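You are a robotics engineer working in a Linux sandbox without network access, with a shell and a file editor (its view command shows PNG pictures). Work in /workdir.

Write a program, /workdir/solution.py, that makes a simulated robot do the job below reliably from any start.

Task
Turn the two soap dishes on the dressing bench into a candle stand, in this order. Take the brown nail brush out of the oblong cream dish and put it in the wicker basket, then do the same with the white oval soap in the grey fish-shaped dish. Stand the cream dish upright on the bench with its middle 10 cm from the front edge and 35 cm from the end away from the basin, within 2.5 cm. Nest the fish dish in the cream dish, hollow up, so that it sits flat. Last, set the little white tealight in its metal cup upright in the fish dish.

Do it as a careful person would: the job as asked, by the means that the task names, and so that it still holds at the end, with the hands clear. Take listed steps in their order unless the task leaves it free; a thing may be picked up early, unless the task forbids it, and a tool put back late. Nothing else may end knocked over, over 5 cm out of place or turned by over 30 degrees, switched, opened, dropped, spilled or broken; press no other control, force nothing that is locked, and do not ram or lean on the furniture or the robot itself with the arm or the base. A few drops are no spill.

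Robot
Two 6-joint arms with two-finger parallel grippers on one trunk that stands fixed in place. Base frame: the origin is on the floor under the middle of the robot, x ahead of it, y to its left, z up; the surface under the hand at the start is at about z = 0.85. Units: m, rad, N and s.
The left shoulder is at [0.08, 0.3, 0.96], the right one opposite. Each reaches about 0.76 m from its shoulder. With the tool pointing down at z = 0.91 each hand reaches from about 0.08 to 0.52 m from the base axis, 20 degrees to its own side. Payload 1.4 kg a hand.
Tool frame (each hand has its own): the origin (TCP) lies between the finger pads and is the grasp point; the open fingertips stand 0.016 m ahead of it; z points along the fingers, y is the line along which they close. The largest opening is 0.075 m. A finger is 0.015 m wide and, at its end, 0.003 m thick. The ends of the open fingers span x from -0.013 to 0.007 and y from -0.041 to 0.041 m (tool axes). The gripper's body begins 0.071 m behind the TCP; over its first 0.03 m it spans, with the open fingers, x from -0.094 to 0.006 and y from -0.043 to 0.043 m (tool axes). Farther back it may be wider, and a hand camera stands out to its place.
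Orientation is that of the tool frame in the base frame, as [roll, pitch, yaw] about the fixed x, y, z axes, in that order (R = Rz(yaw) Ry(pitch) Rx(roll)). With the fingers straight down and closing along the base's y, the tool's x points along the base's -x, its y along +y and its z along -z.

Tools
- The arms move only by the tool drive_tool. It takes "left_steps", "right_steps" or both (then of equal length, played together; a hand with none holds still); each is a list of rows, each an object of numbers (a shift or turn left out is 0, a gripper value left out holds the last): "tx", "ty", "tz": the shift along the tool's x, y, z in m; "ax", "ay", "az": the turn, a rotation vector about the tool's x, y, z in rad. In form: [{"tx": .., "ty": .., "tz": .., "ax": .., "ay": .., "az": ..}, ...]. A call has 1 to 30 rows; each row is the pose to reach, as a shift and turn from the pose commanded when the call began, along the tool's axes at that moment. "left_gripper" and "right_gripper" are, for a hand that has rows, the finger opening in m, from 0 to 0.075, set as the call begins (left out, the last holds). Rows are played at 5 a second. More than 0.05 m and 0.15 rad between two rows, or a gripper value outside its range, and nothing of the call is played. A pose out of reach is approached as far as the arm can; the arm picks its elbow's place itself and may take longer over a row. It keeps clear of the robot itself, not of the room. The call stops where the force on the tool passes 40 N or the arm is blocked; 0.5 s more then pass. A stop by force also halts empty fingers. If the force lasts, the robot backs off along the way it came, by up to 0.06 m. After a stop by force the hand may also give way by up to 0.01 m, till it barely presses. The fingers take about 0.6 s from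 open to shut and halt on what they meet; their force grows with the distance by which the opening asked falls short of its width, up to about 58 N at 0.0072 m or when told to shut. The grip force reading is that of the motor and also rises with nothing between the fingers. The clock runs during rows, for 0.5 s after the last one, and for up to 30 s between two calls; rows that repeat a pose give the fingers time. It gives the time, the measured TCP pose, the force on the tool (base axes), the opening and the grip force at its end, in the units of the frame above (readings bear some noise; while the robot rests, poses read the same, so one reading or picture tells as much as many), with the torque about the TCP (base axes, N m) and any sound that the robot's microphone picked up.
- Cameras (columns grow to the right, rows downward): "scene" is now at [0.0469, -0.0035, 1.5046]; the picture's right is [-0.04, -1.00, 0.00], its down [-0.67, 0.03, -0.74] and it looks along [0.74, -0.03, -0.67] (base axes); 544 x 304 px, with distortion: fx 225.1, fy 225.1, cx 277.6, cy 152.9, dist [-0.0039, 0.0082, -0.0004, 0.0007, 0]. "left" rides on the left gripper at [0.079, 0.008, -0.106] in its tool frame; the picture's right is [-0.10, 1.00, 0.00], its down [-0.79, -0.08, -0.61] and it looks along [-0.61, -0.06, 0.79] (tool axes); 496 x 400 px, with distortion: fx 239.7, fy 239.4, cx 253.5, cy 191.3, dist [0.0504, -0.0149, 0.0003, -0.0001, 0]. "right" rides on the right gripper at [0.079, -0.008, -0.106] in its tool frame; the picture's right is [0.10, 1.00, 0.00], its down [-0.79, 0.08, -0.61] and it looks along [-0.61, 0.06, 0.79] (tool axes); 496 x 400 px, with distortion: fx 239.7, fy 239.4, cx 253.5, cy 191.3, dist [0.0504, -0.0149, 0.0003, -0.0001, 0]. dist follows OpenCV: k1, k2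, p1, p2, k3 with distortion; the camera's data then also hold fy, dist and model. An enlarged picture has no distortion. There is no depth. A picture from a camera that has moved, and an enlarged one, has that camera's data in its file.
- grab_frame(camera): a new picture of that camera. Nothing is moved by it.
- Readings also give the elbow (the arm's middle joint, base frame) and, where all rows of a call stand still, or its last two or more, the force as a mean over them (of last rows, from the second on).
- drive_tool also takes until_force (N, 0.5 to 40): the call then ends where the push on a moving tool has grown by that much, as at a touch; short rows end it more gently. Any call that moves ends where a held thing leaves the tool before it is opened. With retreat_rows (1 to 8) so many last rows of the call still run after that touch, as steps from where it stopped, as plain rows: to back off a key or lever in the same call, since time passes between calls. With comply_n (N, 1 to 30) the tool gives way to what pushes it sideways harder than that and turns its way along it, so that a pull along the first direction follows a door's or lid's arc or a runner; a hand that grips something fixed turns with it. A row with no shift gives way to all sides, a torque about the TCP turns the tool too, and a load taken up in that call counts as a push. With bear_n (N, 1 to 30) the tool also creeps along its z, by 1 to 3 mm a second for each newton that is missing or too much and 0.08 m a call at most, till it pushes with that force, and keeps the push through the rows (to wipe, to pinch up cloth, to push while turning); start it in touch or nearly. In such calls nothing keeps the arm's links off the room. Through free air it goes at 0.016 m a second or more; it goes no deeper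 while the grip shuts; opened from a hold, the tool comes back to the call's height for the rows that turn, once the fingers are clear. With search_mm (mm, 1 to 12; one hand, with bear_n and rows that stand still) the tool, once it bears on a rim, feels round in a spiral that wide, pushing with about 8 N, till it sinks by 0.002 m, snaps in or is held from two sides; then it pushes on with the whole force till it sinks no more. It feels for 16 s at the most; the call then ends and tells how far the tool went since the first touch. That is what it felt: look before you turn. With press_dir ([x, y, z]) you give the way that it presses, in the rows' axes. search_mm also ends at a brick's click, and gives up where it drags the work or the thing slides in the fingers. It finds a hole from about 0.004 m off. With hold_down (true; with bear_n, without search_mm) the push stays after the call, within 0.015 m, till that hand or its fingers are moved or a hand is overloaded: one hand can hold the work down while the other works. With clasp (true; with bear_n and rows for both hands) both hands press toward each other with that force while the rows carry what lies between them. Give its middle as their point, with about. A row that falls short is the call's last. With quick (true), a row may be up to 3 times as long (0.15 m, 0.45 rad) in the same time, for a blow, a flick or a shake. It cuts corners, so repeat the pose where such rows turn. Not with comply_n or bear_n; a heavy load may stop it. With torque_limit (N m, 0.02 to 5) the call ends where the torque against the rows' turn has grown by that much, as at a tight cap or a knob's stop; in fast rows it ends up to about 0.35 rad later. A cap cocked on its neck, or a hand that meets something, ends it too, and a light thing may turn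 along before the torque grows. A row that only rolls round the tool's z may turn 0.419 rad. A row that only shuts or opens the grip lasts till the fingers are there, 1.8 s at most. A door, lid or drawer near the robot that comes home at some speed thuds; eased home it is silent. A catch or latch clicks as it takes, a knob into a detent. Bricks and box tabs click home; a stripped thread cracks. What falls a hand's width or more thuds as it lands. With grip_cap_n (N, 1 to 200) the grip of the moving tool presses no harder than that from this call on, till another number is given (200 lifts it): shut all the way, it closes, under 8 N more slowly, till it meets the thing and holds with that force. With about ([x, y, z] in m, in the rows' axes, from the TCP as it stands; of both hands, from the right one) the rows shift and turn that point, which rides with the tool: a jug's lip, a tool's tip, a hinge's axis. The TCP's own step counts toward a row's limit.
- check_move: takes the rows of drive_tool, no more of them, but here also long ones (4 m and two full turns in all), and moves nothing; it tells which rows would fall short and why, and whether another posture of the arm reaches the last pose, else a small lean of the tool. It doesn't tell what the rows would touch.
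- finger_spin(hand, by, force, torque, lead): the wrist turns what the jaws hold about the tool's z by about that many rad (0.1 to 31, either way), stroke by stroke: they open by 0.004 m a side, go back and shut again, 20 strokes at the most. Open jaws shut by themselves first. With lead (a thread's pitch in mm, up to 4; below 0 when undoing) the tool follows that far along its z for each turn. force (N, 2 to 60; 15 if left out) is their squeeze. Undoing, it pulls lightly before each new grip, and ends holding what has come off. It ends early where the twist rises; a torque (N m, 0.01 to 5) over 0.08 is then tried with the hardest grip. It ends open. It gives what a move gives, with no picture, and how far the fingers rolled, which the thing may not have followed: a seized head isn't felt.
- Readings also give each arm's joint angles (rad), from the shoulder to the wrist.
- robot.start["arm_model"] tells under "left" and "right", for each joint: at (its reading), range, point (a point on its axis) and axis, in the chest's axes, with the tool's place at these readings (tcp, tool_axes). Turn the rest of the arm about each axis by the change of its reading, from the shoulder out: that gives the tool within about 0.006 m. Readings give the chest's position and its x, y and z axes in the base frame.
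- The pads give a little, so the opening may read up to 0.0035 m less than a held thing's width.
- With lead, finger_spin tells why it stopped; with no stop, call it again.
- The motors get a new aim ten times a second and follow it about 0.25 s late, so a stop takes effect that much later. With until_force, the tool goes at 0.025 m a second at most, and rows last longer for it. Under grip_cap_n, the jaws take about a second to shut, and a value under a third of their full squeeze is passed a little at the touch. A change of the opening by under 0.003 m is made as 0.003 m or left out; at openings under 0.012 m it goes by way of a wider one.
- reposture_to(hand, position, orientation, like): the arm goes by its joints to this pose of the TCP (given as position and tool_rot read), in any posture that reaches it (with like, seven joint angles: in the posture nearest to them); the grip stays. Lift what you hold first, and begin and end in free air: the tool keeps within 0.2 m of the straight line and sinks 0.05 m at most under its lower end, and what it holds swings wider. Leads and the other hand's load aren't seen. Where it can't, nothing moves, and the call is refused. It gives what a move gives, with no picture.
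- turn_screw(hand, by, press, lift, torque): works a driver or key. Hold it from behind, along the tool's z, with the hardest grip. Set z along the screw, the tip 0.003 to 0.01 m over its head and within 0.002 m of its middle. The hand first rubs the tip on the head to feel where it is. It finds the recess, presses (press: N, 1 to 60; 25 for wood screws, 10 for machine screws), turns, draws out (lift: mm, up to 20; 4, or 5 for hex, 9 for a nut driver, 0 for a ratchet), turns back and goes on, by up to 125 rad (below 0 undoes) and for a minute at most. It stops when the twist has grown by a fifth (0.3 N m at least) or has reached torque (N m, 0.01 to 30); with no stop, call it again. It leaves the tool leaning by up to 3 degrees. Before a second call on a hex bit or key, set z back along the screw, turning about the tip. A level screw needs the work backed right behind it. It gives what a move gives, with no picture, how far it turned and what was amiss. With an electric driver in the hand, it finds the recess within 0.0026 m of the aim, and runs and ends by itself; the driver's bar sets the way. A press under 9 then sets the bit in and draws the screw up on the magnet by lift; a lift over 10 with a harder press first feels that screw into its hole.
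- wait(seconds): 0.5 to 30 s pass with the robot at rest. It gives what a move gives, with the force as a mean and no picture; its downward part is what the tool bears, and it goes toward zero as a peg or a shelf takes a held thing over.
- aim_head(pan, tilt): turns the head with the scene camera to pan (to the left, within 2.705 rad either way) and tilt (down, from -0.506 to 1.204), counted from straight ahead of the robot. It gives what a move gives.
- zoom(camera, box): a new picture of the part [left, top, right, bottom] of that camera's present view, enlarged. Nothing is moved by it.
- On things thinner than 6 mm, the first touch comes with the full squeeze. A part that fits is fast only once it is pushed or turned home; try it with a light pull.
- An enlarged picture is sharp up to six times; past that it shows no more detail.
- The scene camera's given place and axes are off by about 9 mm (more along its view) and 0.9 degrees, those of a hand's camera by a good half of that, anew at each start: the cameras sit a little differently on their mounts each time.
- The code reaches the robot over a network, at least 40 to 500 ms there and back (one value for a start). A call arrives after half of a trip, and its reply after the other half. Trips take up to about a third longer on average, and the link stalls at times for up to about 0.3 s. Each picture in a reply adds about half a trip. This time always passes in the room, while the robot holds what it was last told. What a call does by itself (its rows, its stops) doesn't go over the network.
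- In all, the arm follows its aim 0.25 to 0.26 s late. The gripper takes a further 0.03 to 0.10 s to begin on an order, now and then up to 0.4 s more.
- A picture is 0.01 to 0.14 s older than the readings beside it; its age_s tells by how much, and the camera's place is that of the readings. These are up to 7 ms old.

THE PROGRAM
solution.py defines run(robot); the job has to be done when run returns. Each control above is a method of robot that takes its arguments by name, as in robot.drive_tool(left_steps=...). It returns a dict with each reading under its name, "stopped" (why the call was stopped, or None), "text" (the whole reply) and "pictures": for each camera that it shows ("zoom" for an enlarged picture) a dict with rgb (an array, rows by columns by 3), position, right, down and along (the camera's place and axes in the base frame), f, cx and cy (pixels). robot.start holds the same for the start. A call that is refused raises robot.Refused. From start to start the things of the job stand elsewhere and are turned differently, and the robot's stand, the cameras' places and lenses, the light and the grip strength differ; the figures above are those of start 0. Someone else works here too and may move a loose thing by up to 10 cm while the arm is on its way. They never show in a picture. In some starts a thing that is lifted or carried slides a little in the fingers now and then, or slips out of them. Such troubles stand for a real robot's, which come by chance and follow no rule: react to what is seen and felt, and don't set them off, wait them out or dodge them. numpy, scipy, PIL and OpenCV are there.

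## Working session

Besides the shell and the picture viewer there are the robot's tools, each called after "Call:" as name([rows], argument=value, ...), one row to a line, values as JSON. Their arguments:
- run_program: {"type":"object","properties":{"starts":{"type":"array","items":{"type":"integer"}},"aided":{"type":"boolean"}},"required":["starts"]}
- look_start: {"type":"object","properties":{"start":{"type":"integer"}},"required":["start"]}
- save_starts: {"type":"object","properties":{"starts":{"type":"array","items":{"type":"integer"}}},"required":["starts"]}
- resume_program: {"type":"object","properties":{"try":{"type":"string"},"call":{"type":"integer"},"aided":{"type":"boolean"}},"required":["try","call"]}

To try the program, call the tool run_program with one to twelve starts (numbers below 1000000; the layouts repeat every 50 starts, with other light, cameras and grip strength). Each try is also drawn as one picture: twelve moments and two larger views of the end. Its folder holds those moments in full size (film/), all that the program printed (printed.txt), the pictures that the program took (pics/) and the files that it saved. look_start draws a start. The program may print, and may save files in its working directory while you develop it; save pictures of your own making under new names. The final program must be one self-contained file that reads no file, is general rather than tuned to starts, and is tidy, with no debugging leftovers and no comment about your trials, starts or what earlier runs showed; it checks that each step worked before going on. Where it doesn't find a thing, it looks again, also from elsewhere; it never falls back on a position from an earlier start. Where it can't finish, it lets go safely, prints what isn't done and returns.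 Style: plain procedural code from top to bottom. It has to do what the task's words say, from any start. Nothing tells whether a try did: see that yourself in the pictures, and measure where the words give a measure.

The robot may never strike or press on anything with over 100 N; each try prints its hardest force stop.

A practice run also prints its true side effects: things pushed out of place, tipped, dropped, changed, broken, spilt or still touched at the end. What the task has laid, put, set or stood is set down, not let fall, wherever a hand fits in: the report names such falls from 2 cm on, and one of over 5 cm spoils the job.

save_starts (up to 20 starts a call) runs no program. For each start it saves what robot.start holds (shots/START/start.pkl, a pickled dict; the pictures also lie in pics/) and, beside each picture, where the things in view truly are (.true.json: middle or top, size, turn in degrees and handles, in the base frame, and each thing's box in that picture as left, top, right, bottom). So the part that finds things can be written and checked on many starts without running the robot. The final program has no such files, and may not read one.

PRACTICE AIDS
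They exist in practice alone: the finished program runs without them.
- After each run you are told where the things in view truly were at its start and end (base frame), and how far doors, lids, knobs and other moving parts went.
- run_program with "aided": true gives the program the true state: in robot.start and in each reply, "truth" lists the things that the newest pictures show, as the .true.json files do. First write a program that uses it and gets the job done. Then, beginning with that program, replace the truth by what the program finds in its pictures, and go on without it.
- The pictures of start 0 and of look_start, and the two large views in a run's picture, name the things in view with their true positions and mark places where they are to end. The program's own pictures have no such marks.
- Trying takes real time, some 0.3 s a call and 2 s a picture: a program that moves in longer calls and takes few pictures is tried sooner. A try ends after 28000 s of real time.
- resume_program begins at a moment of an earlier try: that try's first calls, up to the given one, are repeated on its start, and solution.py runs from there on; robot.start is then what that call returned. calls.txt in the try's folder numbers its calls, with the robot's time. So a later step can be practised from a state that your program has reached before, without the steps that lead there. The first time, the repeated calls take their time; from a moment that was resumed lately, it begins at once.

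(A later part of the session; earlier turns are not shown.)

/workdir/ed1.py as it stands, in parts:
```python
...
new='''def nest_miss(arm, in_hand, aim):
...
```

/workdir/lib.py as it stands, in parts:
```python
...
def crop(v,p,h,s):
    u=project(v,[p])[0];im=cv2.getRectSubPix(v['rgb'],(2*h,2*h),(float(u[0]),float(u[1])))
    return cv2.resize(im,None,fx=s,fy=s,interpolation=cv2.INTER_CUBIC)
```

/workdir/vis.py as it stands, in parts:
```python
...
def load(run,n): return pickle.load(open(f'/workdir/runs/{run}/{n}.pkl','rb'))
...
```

Call:
run_program(starts=[748,749,802,804,810,817,824,829,833,836,845,847])

```text
start 748: the program ran to its end; ended at 328 s after 178 calls; force stops 0; side effects: none; picture: runs/045_start748/film.png
truly, at the start (base frame, m): worn nail brush middle [0.51, -0.08, 0.876], turned 180.0 degrees; guest basket top [0.7, 0.06, 0.858], turned -90.0 degrees; guest soap middle [0.51, 0.2, 0.871], turned -180.0 degrees; soap dish middle [0.51, -0.08, 0.862], turned 180.0 degrees; dressing bench top top [0.79, -0.36, 0.85], turned -180.0 degrees; fish soap dish middle [0.499, 0.2, 0.865], turned 180.0 degrees; soap dish top [0.51, -0.08, 0.86], turned 180.0 degrees; tealight middle [0.563, -0.194, 0.858], turned 152.0 degrees; spa dish top [0.51, 0.2, 0.854], turned 180.0 degrees; bench top left drawer middle [0.624, 0.171, 0.634], slid to 0.0 (shut 0.0, open 0.43); guest basket middle [0.7, 0.06, 0.9], turned -90.0 degrees; comb middle [0.79, -0.49, 0.852], turned 174.0 degrees; face cloth middle [0.839, -0.266, 0.853], its own corners [[0.997, -0.111, 0.853], [0.695, -0.108, 0.853], [0.687, -0.412, 0.853], [0.989, -0.414, 0.853]], 100% lying open; linen cupboard left door middle [0.434, -0.205, 0.449], turned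 to 0.0 degrees (shut 0.0, open 100.0)
truly, at the end (base frame, m): worn nail brush middle [0.683, 0.105, 0.871], turned 177.0 degrees; guest soap middle [0.696, 0.009, 0.875], turned -172.0 degrees; soap dish middle [0.499, 0.062, 0.862], turned 179.0 degrees; dressing bench top top [0.79, -0.36, 0.85], turned -180.0 degrees; fish soap dish middle [0.489, 0.063, 0.88], turned 180.0 degrees; soap dish top [0.499, 0.062, 0.86], turned 179.0 degrees; tealight middle [0.5, 0.063, 0.877], turned -142.0 degrees; spa dish top [0.5, 0.063, 0.869], turned 180.0 degrees
truly, parts that move: bench top left drawer slides from 0 (shut) to 430 (open) mm: 0 at the start, 0 to 0 on the way, 0 at the end; linen cupboard left door turns from 0 (shut) to 100 (open) degrees: 0 at the start, 0 to 0 on the way, 0 at the end; towel warmer switch turns from -7 (shut) to 7 (open) degrees: -7 at the start, -7 to -7 on the way, -7 at the end; towel warmer door turns from 0 (shut) to 110 (open) degrees: 0 at the start, 0 to 0 on the way, 0 at the end

start 749: the program ran to its end; ended at 439 s after 207 calls; force stops 0; side effects: none; picture: runs/045_start749/film.png
truly, at the start (base frame, m): worn nail brush middle [0.51, -0.08, 0.876], turned 180.0 degrees; guest basket top [0.734, 0.095, 0.858], turned 97.0 degrees; guest soap middle [0.51, 0.2, 0.871], turned -180.0 degrees; soap dish middle [0.51, -0.08, 0.862], turned 180.0 degrees; dressing bench top top [0.79, -0.36, 0.85], turned -180.0 degrees; fish soap dish middle [0.499, 0.2, 0.865], turned 180.0 degrees; soap dish top [0.51, -0.08, 0.86], turned 180.0 degrees; tealight middle [0.621, -0.287, 0.858], turned 97.0 degrees; spa dish top [0.51, 0.2, 0.854], turned 180.0 degrees; bench top left drawer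 middle [0.624, 0.171, 0.634], slid to 0.0 (shut 0.0, open 0.43); guest basket middle [0.734, 0.095, 0.9], turned 97.0 degrees; comb middle [0.79, -0.49, 0.852], turned 174.0 degrees; face cloth middle [0.839, -0.266, 0.853], its own corners [[0.997, -0.111, 0.853], [0.695, -0.108, 0.853], [0.687, -0.412, 0.853], [0.989, -0.414, 0.853]], 100% lying open; linen cupboard left door middle [0.434, -0.205, 0.449], turned to 0.0 degrees (shut 0.0, open 100.0)
truly, at the end (base frame, m): worn nail brush middle [0.71, 0.126, 0.871], turned -176.0 degrees; guest basket top [0.734, 0.095, 0.858], turned 97.0 degrees; guest soap middle [0.756, 0.053, 0.875], turned 102.0 degrees; soap dish middle [0.495, 0.058, 0.862], turned 179.0 degrees; dressing bench top top [0.79, -0.36, 0.85], turned -180.0 degrees; fish soap dish middle [0.485, 0.058, 0.879], turned 178.0 degrees; soap dish top [0.495, 0.058, 0.86], turned 179.0 degrees; tealight middle [0.494, 0.059, 0.877], turned -179.0 degrees; spa dish top [0.496, 0.058, 0.869], turned 178.0 degrees; towel warmer switch middle [0.528, 0.63, 0.834], turned to -7.0 degrees (shut -7.0, open 7.0)
truly, parts that move: bench top left drawer slides from 0 (shut) to 430 (open) mm: 0 at the start, 0 to 0 on the way, 0 at the end; linen cupboard left door turns from 0 (shut) to 100 (open) degrees: 0 at the start, 0 to 0 on the way, 0 at the end; towel warmer switch turns from -7 (shut) to 7 (open) degrees: -7 at the start, -7 to -7 on the way, -7 at the end; towel warmer door turns from 0 (shut) to 110 (open) degrees: 0 at the start, 0 to 0 on the way, 0 at the end

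start 802: the program ran to its end; ended at 461 s after 251 calls; force stops 0; side effects: none; picture: runs/045_start802/film.png
truly, at the start (base frame, m): worn nail brush middle [0.51, -0.08, 0.876], turned 180.0 degrees; guest basket top [0.7, 0.06, 0.858], turned -90.0 degrees; guest soap middle [0.51, 0.2, 0.871], turned -180.0 degrees; soap dish middle [0.51, -0.08, 0.862], turned 180.0 degrees; dressing bench top top [0.79, -0.36, 0.85], turned -180.0 degrees; fish soap dish middle [0.499, 0.2, 0.865], turned 180.0 degrees; soap dish top [0.51, -0.08, 0.86], turned 180.0 degrees; tealight middle [0.623, -0.181, 0.858], turned -126.0 degrees; spa dish top [0.51, 0.2, 0.854], turned 180.0 degrees; bench top left drawer middle [0.624, 0.171, 0.634], slid to 0.0 (shut 0.0, open 0.43); guest basket middle [0.7, 0.06, 0.9], turned -90.0 degrees; comb middle [0.79, -0.49, 0.852], turned 174.0 degrees; face cloth middle [0.839, -0.266, 0.853], its own corners [[0.997, -0.111, 0.853], [0.695, -0.108, 0.853], [0.687, -0.412, 0.853], [0.989, -0.414, 0.853]], 100% lying open; linen cupboard left door middle [0.434, -0.205, 0.449], turned to 0.0 degrees (shut 0.0, open 100.0)
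truly, at the end (base frame, m): worn nail brush middle [0.682, 0.106, 0.871], turned -172.0 degrees; guest basket top [0.7, 0.06, 0.858], turned -90.0 degrees; guest soap middle [0.724, 0.012, 0.875], turned 103.0 degrees; soap dish middle [0.499, 0.06, 0.862], turned -180.0 degrees; dressing bench top top [0.79, -0.36, 0.85], turned -180.0 degrees; fish soap dish middle [0.488, 0.059, 0.879], turned 179.0 degrees; soap dish top [0.499, 0.06, 0.86], turned -180.0 degrees; tealight middle [0.499, 0.058, 0.877], turned -46.0 degrees; spa dish top [0.499, 0.059, 0.869], turned 179.0 degrees; towel warmer switch middle [0.528, 0.63, 0.834], turned to -7.0 degrees (shut -7.0, open 7.0)
truly, parts that move: bench top left drawer slides from 0 (shut) to 430 (open) mm: 0 at the start, 0 to 0 on the way, 0 at the end; linen cupboard left door turns from 0 (shut) to 100 (open) degrees: 0 at the start, 0 to 0 on the way, 0 at the end; towel warmer switch turns from -7 (shut) to 7 (open) degrees: -7 at the start, -7 to -7 on the way, -7 at the end; towel warmer door turns from 0 (shut) to 110 (open) degrees: 0 at the start, 0 to 0 on the way, 0 at the end

start 804: the program ran to its end; ended at 466 s after 229 calls; force stops 0; side effects: none; picture: runs/045_start804/film.png
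truly, at the start (base frame, m): worn nail brush middle [0.46, -0.13, 0.876], turned 180.0 degrees; guest basket top [0.65, 0.01, 0.858], turned -90.0 degrees; guest soap middle [0.46, 0.15, 0.871], turned -180.0 degrees; soap dish middle [0.46, -0.13, 0.862], turned 180.0 degrees; fish soap dish middle [0.449, 0.15, 0.865], turned 180.0 degrees; soap dish top [0.46, -0.13, 0.86], turned 180.0 degrees; tealight middle [0.519, -0.271, 0.858], turned -167.0 degrees; spa dish top [0.46, 0.15, 0.854], turned 180.0 degrees; bench top left drawer middle [0.574, 0.121, 0.634], slid to 0.0 (shut 0.0, open 0.43); guest basket middle [0.65, 0.01, 0.9], turned -90.0 degrees; face cloth middle [0.789, -0.316, 0.853], its own corners [[0.947, -0.161, 0.853], [0.645, -0.158, 0.853], [0.637, -0.462, 0.853], [0.939, -0.464, 0.853]], 100% lying open; comb middle [0.74, -0.54, 0.852], turned 174.0 degrees; linen cupboard left door middle [0.384, -0.255, 0.449], turned to 0.0 degrees (shut 0.0, open 100.0)
truly, at the end (base frame, m): worn nail brush middle [0.635, -0.051, 0.871], turned -177.0 degrees; guest basket top [0.652, 0.011, 0.858], turned -91.0 degrees; guest soap middle [0.636, 0.065, 0.875], turned -177.0 degrees; soap dish middle [0.445, 0.01, 0.862], turned 179.0 degrees; dressing bench top top [0.74, -0.41, 0.85], turned -180.0 degrees; fish soap dish middle [0.434, 0.01, 0.88], turned 177.0 degrees; soap dish top [0.445, 0.01, 0.86], turned 179.0 degrees; tealight middle [0.445, 0.009, 0.877], turned -85.0 degrees; spa dish top [0.445, 0.01, 0.869], turned 177.0 degrees; towel warmer switch middle [0.478, 0.58, 0.834], turned to -7.0 degrees (shut -7.0, open 7.0); towel warmer door middle [0.477, 0.729, 0.999], turned to 0.0 degrees (shut 0.0, open 110.0)
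truly, parts that move: bench top left drawer slides from 0 (shut) to 430 (open) mm: 0 at the start, 0 to 0 on the way, 0 at the end; linen cupboard left door turns from 0 (shut) to 100 (open) degrees: 0 at the start, 0 to 0 on the way, 0 at the end; towel warmer door turns from 0 (shut) to 110 (open) degrees: 0 at the start, 0 to 0 on the way, 0 at the end; towel warmer switch turns from -7 (shut) to 7 (open) degrees: -7 at the start, -7 to -7 on the way, -7 at the end

start 810: the program ran to its end; ended at 317 s after 164 calls; force stops 0; side effects: none; picture: runs/045_start810/film.png
truly, at the start (base frame, m): worn nail brush middle [0.46, -0.08, 0.876], turned 180.0 degrees; guest basket top [0.698, 0.081, 0.858], turned -91.0 degrees; guest soap middle [0.46, 0.2, 0.871], turned -180.0 degrees; soap dish middle [0.46, -0.08, 0.862], turned 180.0 degrees; dressing bench top top [0.74, -0.36, 0.85], turned -180.0 degrees; fish soap dish middle [0.449, 0.2, 0.865], turned 180.0 degrees; soap dish top [0.46, -0.08, 0.86], turned 180.0 degrees; tealight middle [0.498, -0.25, 0.858], turned -122.0 degrees; spa dish top [0.46, 0.2, 0.854], turned 180.0 degrees; bench top left drawer middle [0.574, 0.171, 0.634], slid to 0.0 (shut 0.0, open 0.43); guest basket middle [0.698, 0.081, 0.9], turned -91.0 degrees; face cloth middle [0.789, -0.266, 0.853], its own corners [[0.947, -0.111, 0.853], [0.645, -0.108, 0.853], [0.637, -0.412, 0.853], [0.939, -0.414, 0.853]], 100% lying open; comb middle [0.74, -0.49, 0.852], turned 174.0 degrees; hairbrush middle [0.75, -0.591, 0.87], turned -168.0 degrees; linen cupboard left door middle [0.384, -0.205, 0.449], turned to 0.0 degrees (shut 0.0, open 100.0)
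truly, at the end (base frame, m): worn nail brush middle [0.68, 0.127, 0.871], turned -178.0 degrees; guest basket top [0.698, 0.081, 0.858], turned -91.0 degrees; guest soap middle [0.697, 0.008, 0.875], turned -161.0 degrees; soap dish middle [0.451, 0.061, 0.862], turned 179.0 degrees; dressing bench top top [0.74, -0.36, 0.85], turned -180.0 degrees; fish soap dish middle [0.44, 0.063, 0.88], turned 180.0 degrees; soap dish top [0.451, 0.061, 0.86], turned 179.0 degrees; tealight middle [0.45, 0.064, 0.877], turned -40.0 degrees; spa dish top [0.451, 0.063, 0.869], turned 180.0 degrees; towel warmer switch middle [0.478, 0.63, 0.834], turned to -7.0 degrees (shut -7.0, open 7.0); towel warmer door middle [0.477, 0.779, 0.999], turned to 0.0 degrees (shut 0.0, open 110.0)
truly, parts that move: bench top left drawer slides from 0 (shut) to 430 (open) mm: 0 at the start, 0 to 0 on the way, 0 at the end; linen cupboard left door turns from 0 (shut) to 100 (open) degrees: 0 at the start, 0 to 0 on the way, 0 at the end; towel warmer door turns from 0 (shut) to 110 (open) degrees: 0 at the start, 0 to 0 on the way, 0 at the end; towel warmer switch turns from -7 (shut) to 7 (open) degrees: -7 at the start, -7 to -7 on the way, -7 at the end

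start 817: the program ran to its end; ended at 361 s after 160 calls; force stops 0; side effects: none; picture: runs/045_start817/film.png
truly, at the start (base frame, m): worn nail brush middle [0.41, -0.08, 0.876], turned 180.0 degrees; guest basket top [0.6, 0.06, 0.858], turned -90.0 degrees; guest soap middle [0.41, 0.2, 0.871], turned -180.0 degrees; soap dish middle [0.41, -0.08, 0.862], turned 180.0 degrees; dressing bench top top [0.69, -0.36, 0.85], turned -180.0 degrees; fish soap dish middle [0.399, 0.2, 0.865], turned 180.0 degrees; soap dish top [0.41, -0.08, 0.86], turned 180.0 degrees; tealight middle [0.531, -0.191, 0.858], turned -117.0 degrees; spa dish top [0.41, 0.2, 0.854], turned 180.0 degrees; bench top left drawer middle [0.524, 0.171, 0.634], slid to 0.0 (shut 0.0, open 0.43); guest basket middle [0.6, 0.06, 0.9], turned -90.0 degrees; face cloth middle [0.739, -0.266, 0.853], its own corners [[0.897, -0.111, 0.853], [0.595, -0.108, 0.853], [0.587, -0.412, 0.853], [0.889, -0.414, 0.853]], 100% lying open; comb middle [0.69, -0.49, 0.852], turned 174.0 degrees; hairbrush middle [0.7, -0.591, 0.87], turned -168.0 degrees
truly, at the end (base frame, m): worn nail brush middle [0.596, 0.123, 0.871], turned 177.0 degrees; guest basket top [0.6, 0.06, 0.858], turned -90.0 degrees; guest soap middle [0.576, 0.013, 0.875], turned -174.0 degrees; soap dish middle [0.398, 0.062, 0.862], turned 178.0 degrees; dressing bench top top [0.69, -0.36, 0.85], turned -180.0 degrees; fish soap dish middle [0.388, 0.06, 0.879], turned 177.0 degrees; soap dish top [0.398, 0.062, 0.86], turned 178.0 degrees; tealight middle [0.398, 0.063, 0.877], turned -31.0 degrees; spa dish top [0.399, 0.059, 0.869], turned 177.0 degrees; towel warmer switch middle [0.428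, 0.63, 0.834], turned to -7.0 degrees (shut -7.0, open 7.0); towel warmer door middle [0.427, 0.779, 0.999], turned to 0.0 degrees (shut 0.0, open 110.0)
truly, parts that move: bench top left drawer slides from 0 (shut) to 430 (open) mm: 0 at the start, 0 to 0 on the way, 0 at the end; towel warmer door turns from 0 (shut) to 110 (open) degrees: 0 at the start, 0 to 0 on the way, 0 at the end; towel warmer switch turns from -7 (shut) to 7 (open) degrees: -7 at the start, -7 to -7 on the way, -7 at the end; linen cupboard left door turns from 0 (shut) to 100 (open) degrees: 0 at the start, 0 to 0 on the way, 0 at the end

start 824: the program ran to its end; ended at 462 s after 240 calls; force stops 0; side effects: none; picture: runs/045_start824/film.png
truly, at the start (base frame, m): worn nail brush middle [0.46, -0.08, 0.876], turned 180.0 degrees; guest basket top [0.682, 0.164, 0.858], turned -85.0 degrees; guest soap middle [0.46, 0.2, 0.871], turned -180.0 degrees; soap dish middle [0.46, -0.08, 0.862], turned 180.0 degrees; dressing bench top top [0.74, -0.36, 0.85], turned -180.0 degrees; fish soap dish middle [0.449, 0.2, 0.865], turned 180.0 degrees; soap dish top [0.46, -0.08, 0.86], turned 180.0 degrees; tealight middle [0.593, -0.16, 0.858], turned -24.0 degrees; spa dish top [0.46, 0.2, 0.854], turned 180.0 degrees; guest basket middle [0.682, 0.164, 0.9], turned -85.0 degrees; bench top left drawer middle [0.574, 0.171, 0.634], slid to 0.0 (shut 0.0, open 0.43); face cloth middle [0.789, -0.266, 0.853], its own corners [[0.947, -0.111, 0.853], [0.645, -0.108, 0.853], [0.637, -0.412, 0.853], [0.939, -0.414, 0.853]], 100% lying open; comb middle [0.74, -0.49, 0.852], turned 174.0 degrees; hairbrush middle [0.75, -0.591, 0.87], turned -168.0 degrees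; linen cupboard left door middle [0.384, -0.205, 0.449], turned to 0.0 degrees (shut 0.0, open 100.0)
truly, at the end (base frame, m): worn nail brush middle [0.66, 0.23, 0.871], turned -176.0 degrees; guest basket top [0.682, 0.164, 0.858], turned -85.0 degrees; guest soap middle [0.687, 0.113, 0.875], turned -147.0 degrees; soap dish middle [0.449, 0.06, 0.862], turned 178.0 degrees; dressing bench top top [0.74, -0.36, 0.85], turned -180.0 degrees; fish soap dish middle [0.438, 0.059, 0.88], turned 179.0 degrees; soap dish top [0.449, 0.06, 0.86], turned 178.0 degrees; tealight middle [0.449, 0.06, 0.877], turned 49.0 degrees; spa dish top [0.449, 0.059, 0.869], turned 179.0 degrees; towel warmer door middle [0.477, 0.779, 0.999], turned to 0.0 degrees (shut 0.0, open 110.0)
truly, parts that move: bench top left drawer slides from 0 (shut) to 430 (open) mm: 0 at the start, 0 to 0 on the way, 0 at the end; linen cupboard left door turns from 0 (shut) to 100 (open) degrees: 0 at the start, 0 to 0 on the way, 0 at the end; towel warmer door turns from 0 (shut) to 110 (open) degrees: 0 at the start, 0 to 0 on the way, 0 at the end; towel warmer switch turns from -7 (shut) to 7 (open) degrees: -7 at the start, -7 to -7 on the way, -7 at the end

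start 829: the program ran to its end; ended at 346 s after 187 calls; force stops 0; side effects: none; picture: runs/045_start829/film.png
truly, at the start (base frame, m): worn nail brush middle [0.46, -0.08, 0.876], turned 180.0 degrees; guest basket top [0.65, 0.06, 0.858], turned -90.0 degrees; guest soap middle [0.46, 0.2, 0.871], turned -180.0 degrees; soap dish middle [0.46, -0.08, 0.862], turned 180.0 degrees; dressing bench top top [0.74, -0.36, 0.85], turned -180.0 degrees; fish soap dish middle [0.449, 0.2, 0.865], turned 180.0 degrees; soap dish top [0.46, -0.08, 0.86], turned 180.0 degrees; tealight middle [0.528, -0.242, 0.858], turned 105.0 degrees; spa dish top [0.46, 0.2, 0.854], turned 180.0 degrees; bench top left drawer middle [0.574, 0.171, 0.634], slid to 0.0 (shut 0.0, open 0.43); guest basket middle [0.65, 0.06, 0.9], turned -90.0 degrees; comb middle [0.74, -0.49, 0.852], turned 174.0 degrees; face cloth middle [0.789, -0.266, 0.853], its own corners [[0.947, -0.111, 0.853], [0.645, -0.108, 0.853], [0.637, -0.412, 0.853], [0.939, -0.414, 0.853]], 100% lying open; hairbrush middle [0.75, -0.591, 0.87], turned -168.0 degrees; linen cupboard left door middle [0.384, -0.205, 0.449], turned to 0.0 degrees (shut 0.0, open 100.0)
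truly, at the end (base frame, m): worn nail brush middle [0.633, 0.127, 0.871], turned 176.0 degrees; guest basket top [0.65, 0.06, 0.858], turned -90.0 degrees; guest soap middle [0.645, 0.022, 0.875], turned -174.0 degrees; soap dish middle [0.453, 0.061, 0.862], turned 179.0 degrees; dressing bench top top [0.74, -0.36, 0.85], turned -180.0 degrees; fish soap dish middle [0.442, 0.059, 0.88], turned 178.0 degrees; soap dish top [0.453, 0.061, 0.86], turned 179.0 degrees; tealight middle [0.454, 0.06, 0.877], turned -175.0 degrees; spa dish top [0.453, 0.059, 0.869], turned 178.0 degrees; towel warmer switch middle [0.478, 0.63, 0.834], turned to -7.0 degrees (shut -7.0, open 7.0); towel warmer door middle [0.477, 0.779, 0.999], turned to 0.0 degrees (shut 0.0, open 110.0)
truly, parts that move: bench top left drawer slides from 0 (shut) to 430 (open) mm: 0 at the start, 0 to 0 on the way, 0 at the end; linen cupboard left door turns from 0 (shut) to 100 (open) degrees: 0 at the start, 0 to 0 on the way, 0 at the end; towel warmer door turns from 0 (shut) to 110 (open) degrees: 0 at the start, 0 to 0 on the way, 0 at the end; towel warmer switch turns from -7 (shut) to 7 (open) degrees: -7 at the start, -7 to -7 on the way, -7 at the end

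start 833: the program ran to its end; ended at 364 s after 197 calls; force stops 0; side effects: none; picture: runs/045_start833/film.png
truly, at the start (base frame, m): worn nail brush middle [0.46, -0.03, 0.876], turned 180.0 degrees; guest basket top [0.673, 0.107, 0.858], turned -86.0 degrees; guest soap middle [0.46, 0.25, 0.871], turned -180.0 degrees; soap dish middle [0.46, -0.03, 0.862], turned 180.0 degrees; dressing bench top top [0.74, -0.31, 0.85], turned -180.0 degrees; fish soap dish middle [0.449, 0.25, 0.865], turned 180.0 degrees; soap dish top [0.46, -0.03, 0.86], turned 180.0 degrees; tealight middle [0.526, -0.194, 0.858], turned -96.0 degrees; spa dish top [0.46, 0.25, 0.854], turned 180.0 degrees; comb middle [0.74, -0.44, 0.852], turned 174.0 degrees; bench top left drawer middle [0.574, 0.221, 0.634], slid to 0.0 (shut 0.0, open 0.43); face cloth middle [0.789, -0.216, 0.853], its own corners [[0.947, -0.061, 0.853], [0.645, -0.058, 0.853], [0.637, -0.362, 0.853], [0.939, -0.364, 0.853]], 100% lying open; hairbrush middle [0.75, -0.541, 0.87], turned -168.0 degrees; guest basket middle [0.673, 0.107, 0.9], turned -86.0 degrees
truly, at the end (base frame, m): worn nail brush middle [0.656, 0.174, 0.871], turned -174.0 degrees; guest basket top [0.673, 0.107, 0.858], turned -86.0 degrees; guest soap middle [0.667, 0.063, 0.875], turned -144.0 degrees; soap dish middle [0.45, 0.11, 0.862], turned -179.0 degrees; dressing bench top top [0.74, -0.31, 0.85], turned -180.0 degrees; fish soap dish middle [0.439, 0.11, 0.88], turned -179.0 degrees; soap dish top [0.45, 0.11, 0.86], turned -179.0 degrees; tealight middle [0.45, 0.113, 0.877], turned -21.0 degrees; spa dish top [0.45, 0.11, 0.869], turned -179.0 degrees; towel warmer switch middle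 [0.478, 0.68, 0.834], turned to -7.0 degrees (shut -7.0, open 7.0)
truly, parts that move: bench top left drawer slides from 0 (shut) to 430 (open) mm: 0 at the start, 0 to 0 on the way, 0 at the end; towel warmer switch turns from -7 (shut) to 7 (open) degrees: -7 at the start, -7 to -7 on the way, -7 at the end; towel warmer door turns from 0 (shut) to 110 (open) degrees: 0 at the start, 0 to 0 on the way, 0 at the end; linen cupboard left door turns from 0 (shut) to 100 (open) degrees: 0 at the start, 0 to 0 on the way, 0 at the end

start 836: the program ran to its end; ended at 336 s after 172 calls; force stops 0; side effects: none; picture: runs/045_start836/film.png
truly, at the start (base frame, m): worn nail brush middle [0.46, -0.08, 0.876], turned 180.0 degrees; guest basket top [0.65, 0.06, 0.858], turned -90.0 degrees; guest soap middle [0.46, 0.2, 0.871], turned -180.0 degrees; soap dish middle [0.46, -0.08, 0.862], turned 180.0 degrees; dressing bench top top [0.74, -0.36, 0.85], turned -180.0 degrees; fish soap dish middle [0.449, 0.2, 0.865], turned 180.0 degrees; soap dish top [0.46, -0.08, 0.86], turned 180.0 degrees; tealight middle [0.47, -0.286, 0.858], turned -110.0 degrees; spa dish top [0.46, 0.2, 0.854], turned 180.0 degrees; bench top left drawer middle [0.574, 0.171, 0.634], slid to 0.0 (shut 0.0, open 0.43); guest basket middle [0.65, 0.06, 0.9], turned -90.0 degrees; comb middle [0.74, -0.49, 0.852], turned 174.0 degrees; face cloth middle [0.789, -0.266, 0.853], its own corners [[0.947, -0.111, 0.853], [0.645, -0.108, 0.853], [0.637, -0.412, 0.853], [0.939, -0.414, 0.853]], 100% lying open; hairbrush middle [0.75, -0.591, 0.87], turned -168.0 degrees; linen cupboard left door middle [0.384, -0.205, 0.449], turned to 0.0 degrees (shut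 0.0, open 100.0)
truly, at the end (base frame, m): worn nail brush middle [0.637, 0.107, 0.871], turned -176.0 degrees; guest basket top [0.65, 0.06, 0.858], turned -90.0 degrees; guest soap middle [0.634, -0.008, 0.875], turned -168.0 degrees; soap dish middle [0.45, 0.061, 0.862], turned 178.0 degrees; dressing bench top top [0.74, -0.36, 0.85], turned -180.0 degrees; fish soap dish middle [0.44, 0.063, 0.879], turned 176.0 degrees; soap dish top [0.45, 0.061, 0.86], turned 178.0 degrees; tealight middle [0.45, 0.066, 0.877], turned -38.0 degrees; spa dish top [0.451, 0.062, 0.869], turned 176.0 degrees; towel warmer door middle [0.477, 0.779, 0.999], turned to 0.0 degrees (shut 0.0, open 110.0)
truly, parts that move: bench top left drawer slides from 0 (shut) to 430 (open) mm: 0 at the start, 0 to 0 on the way, 0 at the end; linen cupboard left door turns from 0 (shut) to 100 (open) degrees: 0 at the start, 0 to 0 on the way, 0 at the end; towel warmer door turns from 0 (shut) to 110 (open) degrees: 0 at the start, 0 to 0 on the way, 0 at the end; towel warmer switch turns from -7 (shut) to 7 (open) degrees: -7 at the start, -7 to -7 on the way, -7 at the end

start 845: the program ran to its end; ended at 549 s after 251 calls; force stops 0; side effects: none; picture: runs/045_start845/film.png
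truly, at the start (base frame, m): worn nail brush middle [0.51, -0.13, 0.876], turned 180.0 degrees; guest basket top [0.731, 0.079, 0.858], turned -88.0 degrees; guest soap middle [0.51, 0.15, 0.871], turned -180.0 degrees; soap dish middle [0.51, -0.13, 0.862], turned 180.0 degrees; dressing bench top top [0.79, -0.41, 0.85], turned -180.0 degrees; fish soap dish middle [0.499, 0.15, 0.865], turned 180.0 degrees; soap dish top [0.51, -0.13, 0.86], turned 180.0 degrees; tealight middle [0.636, -0.209, 0.858], turned -6.0 degrees; spa dish top [0.51, 0.15, 0.854], turned 180.0 degrees; towel warmer switch middle [0.528, 0.58, 0.834], turned to -7.0 degrees (shut -7.0, open 7.0); bench top left drawer middle [0.624, 0.121, 0.634], slid to 0.0 (shut 0.0, open 0.43); guest basket middle [0.731, 0.079, 0.9], turned -88.0 degrees; linen cupboard left door middle [0.434, -0.255, 0.449], turned to 0.0 degrees (shut 0.0, open 100.0); face cloth middle [0.839, -0.316, 0.853], its own corners [[0.997, -0.161, 0.853], [0.695, -0.158, 0.853], [0.687, -0.462, 0.853], [0.989, -0.464, 0.853]], 100% lying open
truly, at the end (base frame, m): worn nail brush middle [0.706, 0.085, 0.871], turned -172.0 degrees; guest soap middle [0.715, 0.128, 0.875], turned -168.0 degrees; soap dish middle [0.498, 0.011, 0.862], turned 179.0 degrees; dressing bench top top [0.79, -0.41, 0.85], turned -180.0 degrees; fish soap dish middle [0.488, 0.011, 0.879], turned 178.0 degrees; soap dish top [0.498, 0.011, 0.86], turned 179.0 degrees; tealight middle [0.499, 0.014, 0.877], turned 75.0 degrees; spa dish top [0.499, 0.01, 0.869], turned 178.0 degrees; towel warmer switch middle [0.528, 0.58, 0.834], turned to -7.0 degrees (shut -7.0, open 7.0); towel warmer door middle [0.527, 0.729, 0.999], turned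 to 0.0 degrees (shut 0.0, open 110.0)
truly, parts that move: towel warmer switch turns from -7 (shut) to 7 (open) degrees: -7 at the start, -7 to -7 on the way, -7 at the end; bench top left drawer slides from 0 (shut) to 430 (open) mm: 0 at the start, 0 to 0 on the way, 0 at the end; linen cupboard left door turns from 0 (shut) to 100 (open) degrees: 0 at the start, 0 to 0 on the way, 0 at the end; towel warmer door turns from 0 (shut) to 110 (open) degrees: 0 at the start, 0 to 0 on the way, 0 at the end

start 847: the program ran to its end; ended at 384 s after 194 calls; force stops 0; side effects: none; picture: runs/045_start847/film.png
truly, at the start (base frame, m): worn nail brush middle [0.51, -0.13, 0.876], turned 180.0 degrees; guest basket top [0.711, 0.003, 0.858], turned -89.0 degrees; guest soap middle [0.51, 0.15, 0.871], turned -180.0 degrees; soap dish middle [0.51, -0.13, 0.862], turned 180.0 degrees; dressing bench top top [0.79, -0.41, 0.85], turned -180.0 degrees; fish soap dish middle [0.499, 0.15, 0.865], turned 180.0 degrees; soap dish top [0.51, -0.13, 0.86], turned 180.0 degrees; tealight middle [0.581, -0.23, 0.858], turned -88.0 degrees; spa dish top [0.51, 0.15, 0.854], turned 180.0 degrees; towel warmer switch middle [0.528, 0.58, 0.834], turned to -7.0 degrees (shut -7.0, open 7.0); bench top left drawer middle [0.624, 0.121, 0.634], slid to 0.0 (shut 0.0, open 0.43); guest basket middle [0.711, 0.003, 0.9], turned -89.0 degrees; linen cupboard left door middle [0.434, -0.255, 0.449], turned to 0.0 degrees (shut 0.0, open 100.0); face cloth middle [0.839, -0.316, 0.853], its own corners [[0.997, -0.161, 0.853], [0.695, -0.158, 0.853], [0.687, -0.462, 0.853], [0.989, -0.464, 0.853]], 100% lying open
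truly, at the end (base frame, m): worn nail brush middle [0.71, -0.037, 0.871], turned -171.0 degrees; guest basket top [0.711, 0.003, 0.858], turned -89.0 degrees; guest soap middle [0.713, 0.052, 0.875], turned -170.0 degrees; soap dish middle [0.499, 0.012, 0.862], turned -178.0 degrees; dressing bench top top [0.79, -0.41, 0.85], turned -180.0 degrees; fish soap dish middle [0.489, 0.009, 0.88], turned -178.0 degrees; soap dish top [0.499, 0.012, 0.86], turned -178.0 degrees; tealight middle [0.497, 0.013, 0.877], turned 17.0 degrees; spa dish top [0.5, 0.009, 0.869], turned -178.0 degrees; towel warmer switch middle [0.528, 0.58, 0.834], turned to -7.0 degrees (shut -7.0, open 7.0); towel warmer door middle [0.527, 0.729, 0.999], turned to 0.0 degrees (shut 0.0, open 110.0)
truly, parts that move: towel warmer switch turns from -7 (shut) to 7 (open) degrees: -7 at the start, -7 to -7 on the way, -7 at the end; bench top left drawer slides from 0 (shut) to 430 (open) mm: 0 at the start, 0 to 0 on the way, 0 at the end; linen cupboard left door turns from 0 (shut) to 100 (open) degrees: 0 at the start, 0 to 0 on the way, 0 at the end; towel warmer door turns from 0 (shut) to 110 (open) degrees: 0 at the start, 0 to 0 on the way, 0 at the end
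```

```bash
cd /workdir; md5sum solution.py final.py runs/045_start847/solution.py; for d in runs/045_*; do echo "$d printed: [$(cat $d/printed.txt | tr '\n' '|')] shut: $(grep -c "gripper['\"=: ]*0\.0[,) }]" $d/calls.txt) left-tool: $(grep -ci 'left the tool' $d/calls.txt) stopped: $(grep -ci 'stop' $d/calls.txt)"; done; sed -n 15,24p runs/045_start802/calls.txt | cut -c1-260; ls runs/045_start802 runs/045_start802/film
```

```text
a4a95dc00385d098a2e27518fc990fd2  solution.py
a4a95dc00385d098a2e27518fc990fd2  final.py
a4a95dc00385d098a2e27518fc990fd2  runs/045_start847/solution.py
runs/045_start748 printed: [] shut: 0 left-tool: 0 stopped: 0
runs/045_start749 printed: [] shut: 0 left-tool: 0 stopped: 0
runs/045_start802 printed: [] shut: 0 left-tool: 0 stopped: 0
runs/045_start804 printed: [] shut: 0 left-tool: 0 stopped: 0
runs/045_start810 printed: [] shut: 0 left-tool: 0 stopped: 0
runs/045_start817 printed: [] shut: 0 left-tool: 0 stopped: 0
runs/045_start824 printed: [] shut: 0 left-tool: 0 stopped: 0
runs/045_start829 printed: [] shut: 0 left-tool: 0 stopped: 0
runs/045_start833 printed: [] shut: 0 left-tool: 0 stopped: 0
runs/045_start836 printed: [] shut: 0 left-tool: 0 stopped: 0
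runs/045_start845 printed: [] shut: 0 left-tool: 0 stopped: 0
runs/045_start847 printed: [] shut: 0 left-tool: 0 stopped: 0
15 37.3 s drive_tool
16 38.9 s drive_tool
17 39.0 s grab_frame
18 44.0 s drive_tool
19 44.1 s grab_frame
20 46.8 s drive_tool
21 49.0 s drive_tool
22 50.7 s drive_tool
23 50.9 s grab_frame
24 54.3 s drive_tool
runs/045_start802:
calls.txt
film
film.png
pics
printed.txt
solution.py

runs/045_start802/film:
00_0s.png
01_37s.png
02_54s.png
03_77s.png
04_107s.png
05_132s.png
06_166s.png
07_198s.png
08_255s.png
09_320s.png
10_375s.png
11_461s.png
```

View /workdir/runs/045_start845/film.png

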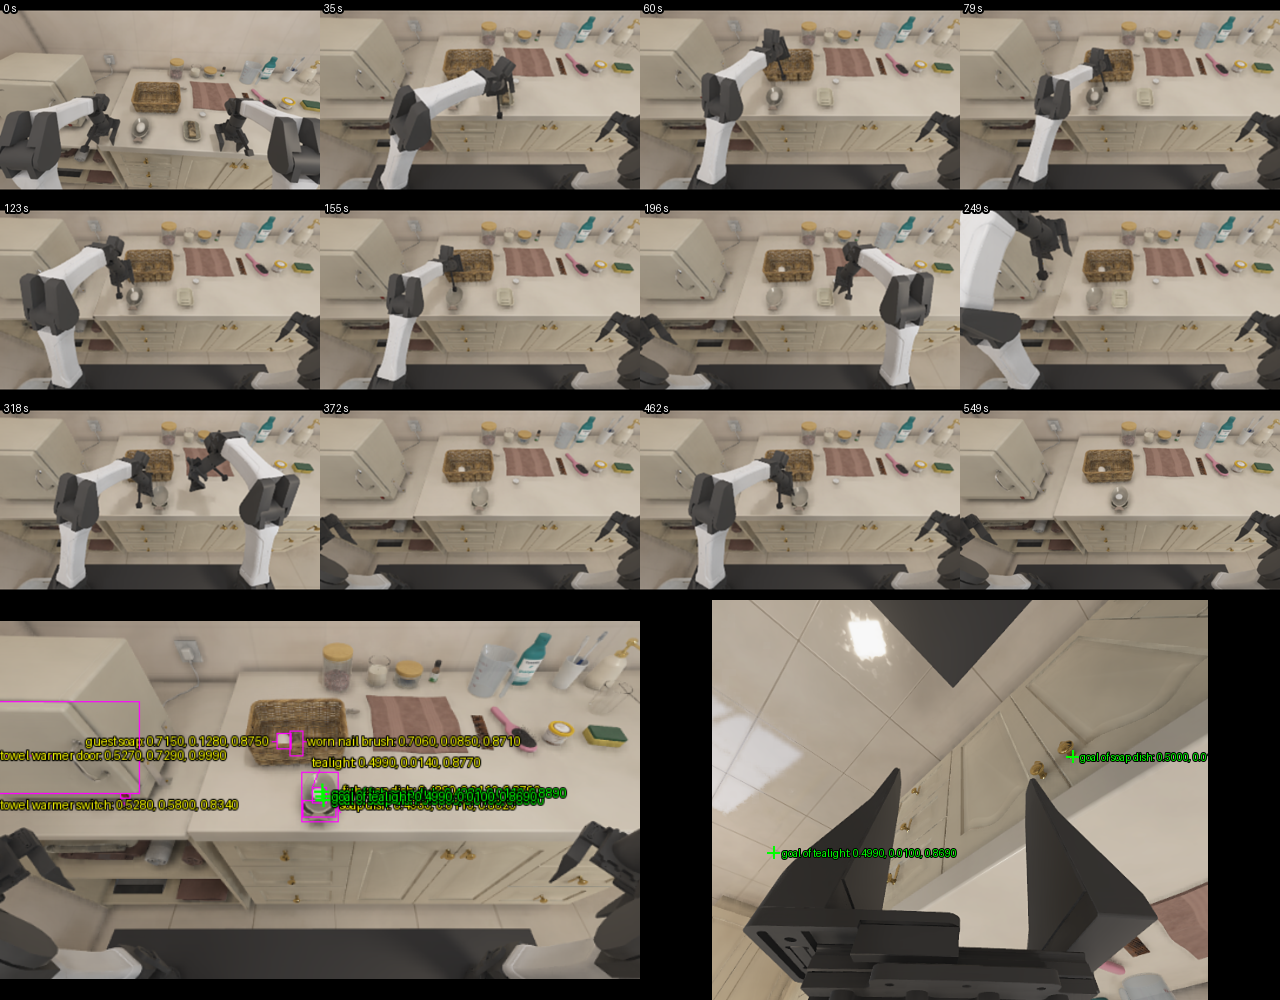

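```bash
cd /workdir; export OMP_NUM_THREADS=1; cat > t49.py <<'E'
import glob,json,re,os
import numpy as np,cv2
from PIL import Image,ImageDraw
rows=[];ends=[]
for run in sorted(glob.glob('runs/045_*')):
    Z=[]
    for f in sorted(glob.glob(run+'/pics/*_zoom.json')):
        j=json.load(open(f));Z.append((int(os.path.basename(f)[:3]),f,j))
    def quad(j): return j['position'][2]>1.3 and abs(j['f']-610)<25
    G=[];cur=[]
    for z in Z:
        if quad(z[2]): cur.append(z)
        else: cur=[]
        if len(cur)==4: G.append(cur);cur=[]
    ims=[]
    for g in G:
        canvas=np.zeros((560,1060,3),np.uint8)
        for n,f,j in g:
            s=610/j['f'];M=np.c_[s*np.eye(2),np.array([530,300])-s*np.array([j['cx'],j['cy']])]
            cv2.warpAffine(np.array(Image.open(f[:-4]+'png').convert('RGB')),M,(1060,560),canvas,cv2.INTER_CUBIC,cv2.BORDER_TRANSPARENT)
        ims.append(canvas)
    print(run[-3:],len(G),[g[0][0] for g in G]);rows.append((run[-3:],ims))
    n,f,j=Z[-1];ends.append((run[-3:],Image.open(f[:-4]+'png').convert('RGB')))
w,h=190,150
W=Image.new('RGB',(w*max(len(r[1]) for r in rows),h*12))
for i,(name,ims) in enumerate(rows):
    for k,c in enumerate(ims):
        W.paste(Image.fromarray(c[90:470,320:800]).resize((w,h),Image.LANCZOS),(k*w,i*h))
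    ImageDraw.Draw(W).text((3,i*h+3),name,fill=(255,0,0))
W.save('moves045.png');print(W.size)
E=Image.new('RGB',(4*330,3*300))
for i,(name,m) in enumerate(ends):
    x=(m.width-330)//2;E.paste(m.crop((x,2,x+330,302)),((i%4)*330,(i//4)*300));ImageDraw.Draw(E).text(((i%4)*330+3,(i//4)*300+3),name,fill=(255,0,0))
E.save('ends045.png')
E
python3 t49.py
```

```text
748 6 [7, 47, 87, 118, 175, 206]
749 7 [8, 58, 81, 99, 135, 204, 239]
802 8 [7, 60, 83, 103, 133, 193, 257, 286]
804 7 [8, 47, 94, 124, 187, 235, 265]
810 6 [7, 50, 87, 115, 161, 191]
817 6 [7, 49, 88, 119, 159, 189]
824 7 [7, 50, 88, 125, 177, 241, 273]
829 6 [7, 48, 85, 122, 185, 216]
833 7 [7, 48, 86, 119, 185, 197, 227]
836 6 [7, 49, 89, 121, 171, 201]
845 7 [8, 54, 98, 128, 199, 256, 287]
847 7 [7, 46, 88, 107, 147, 194, 225]
(1520, 1800)
```

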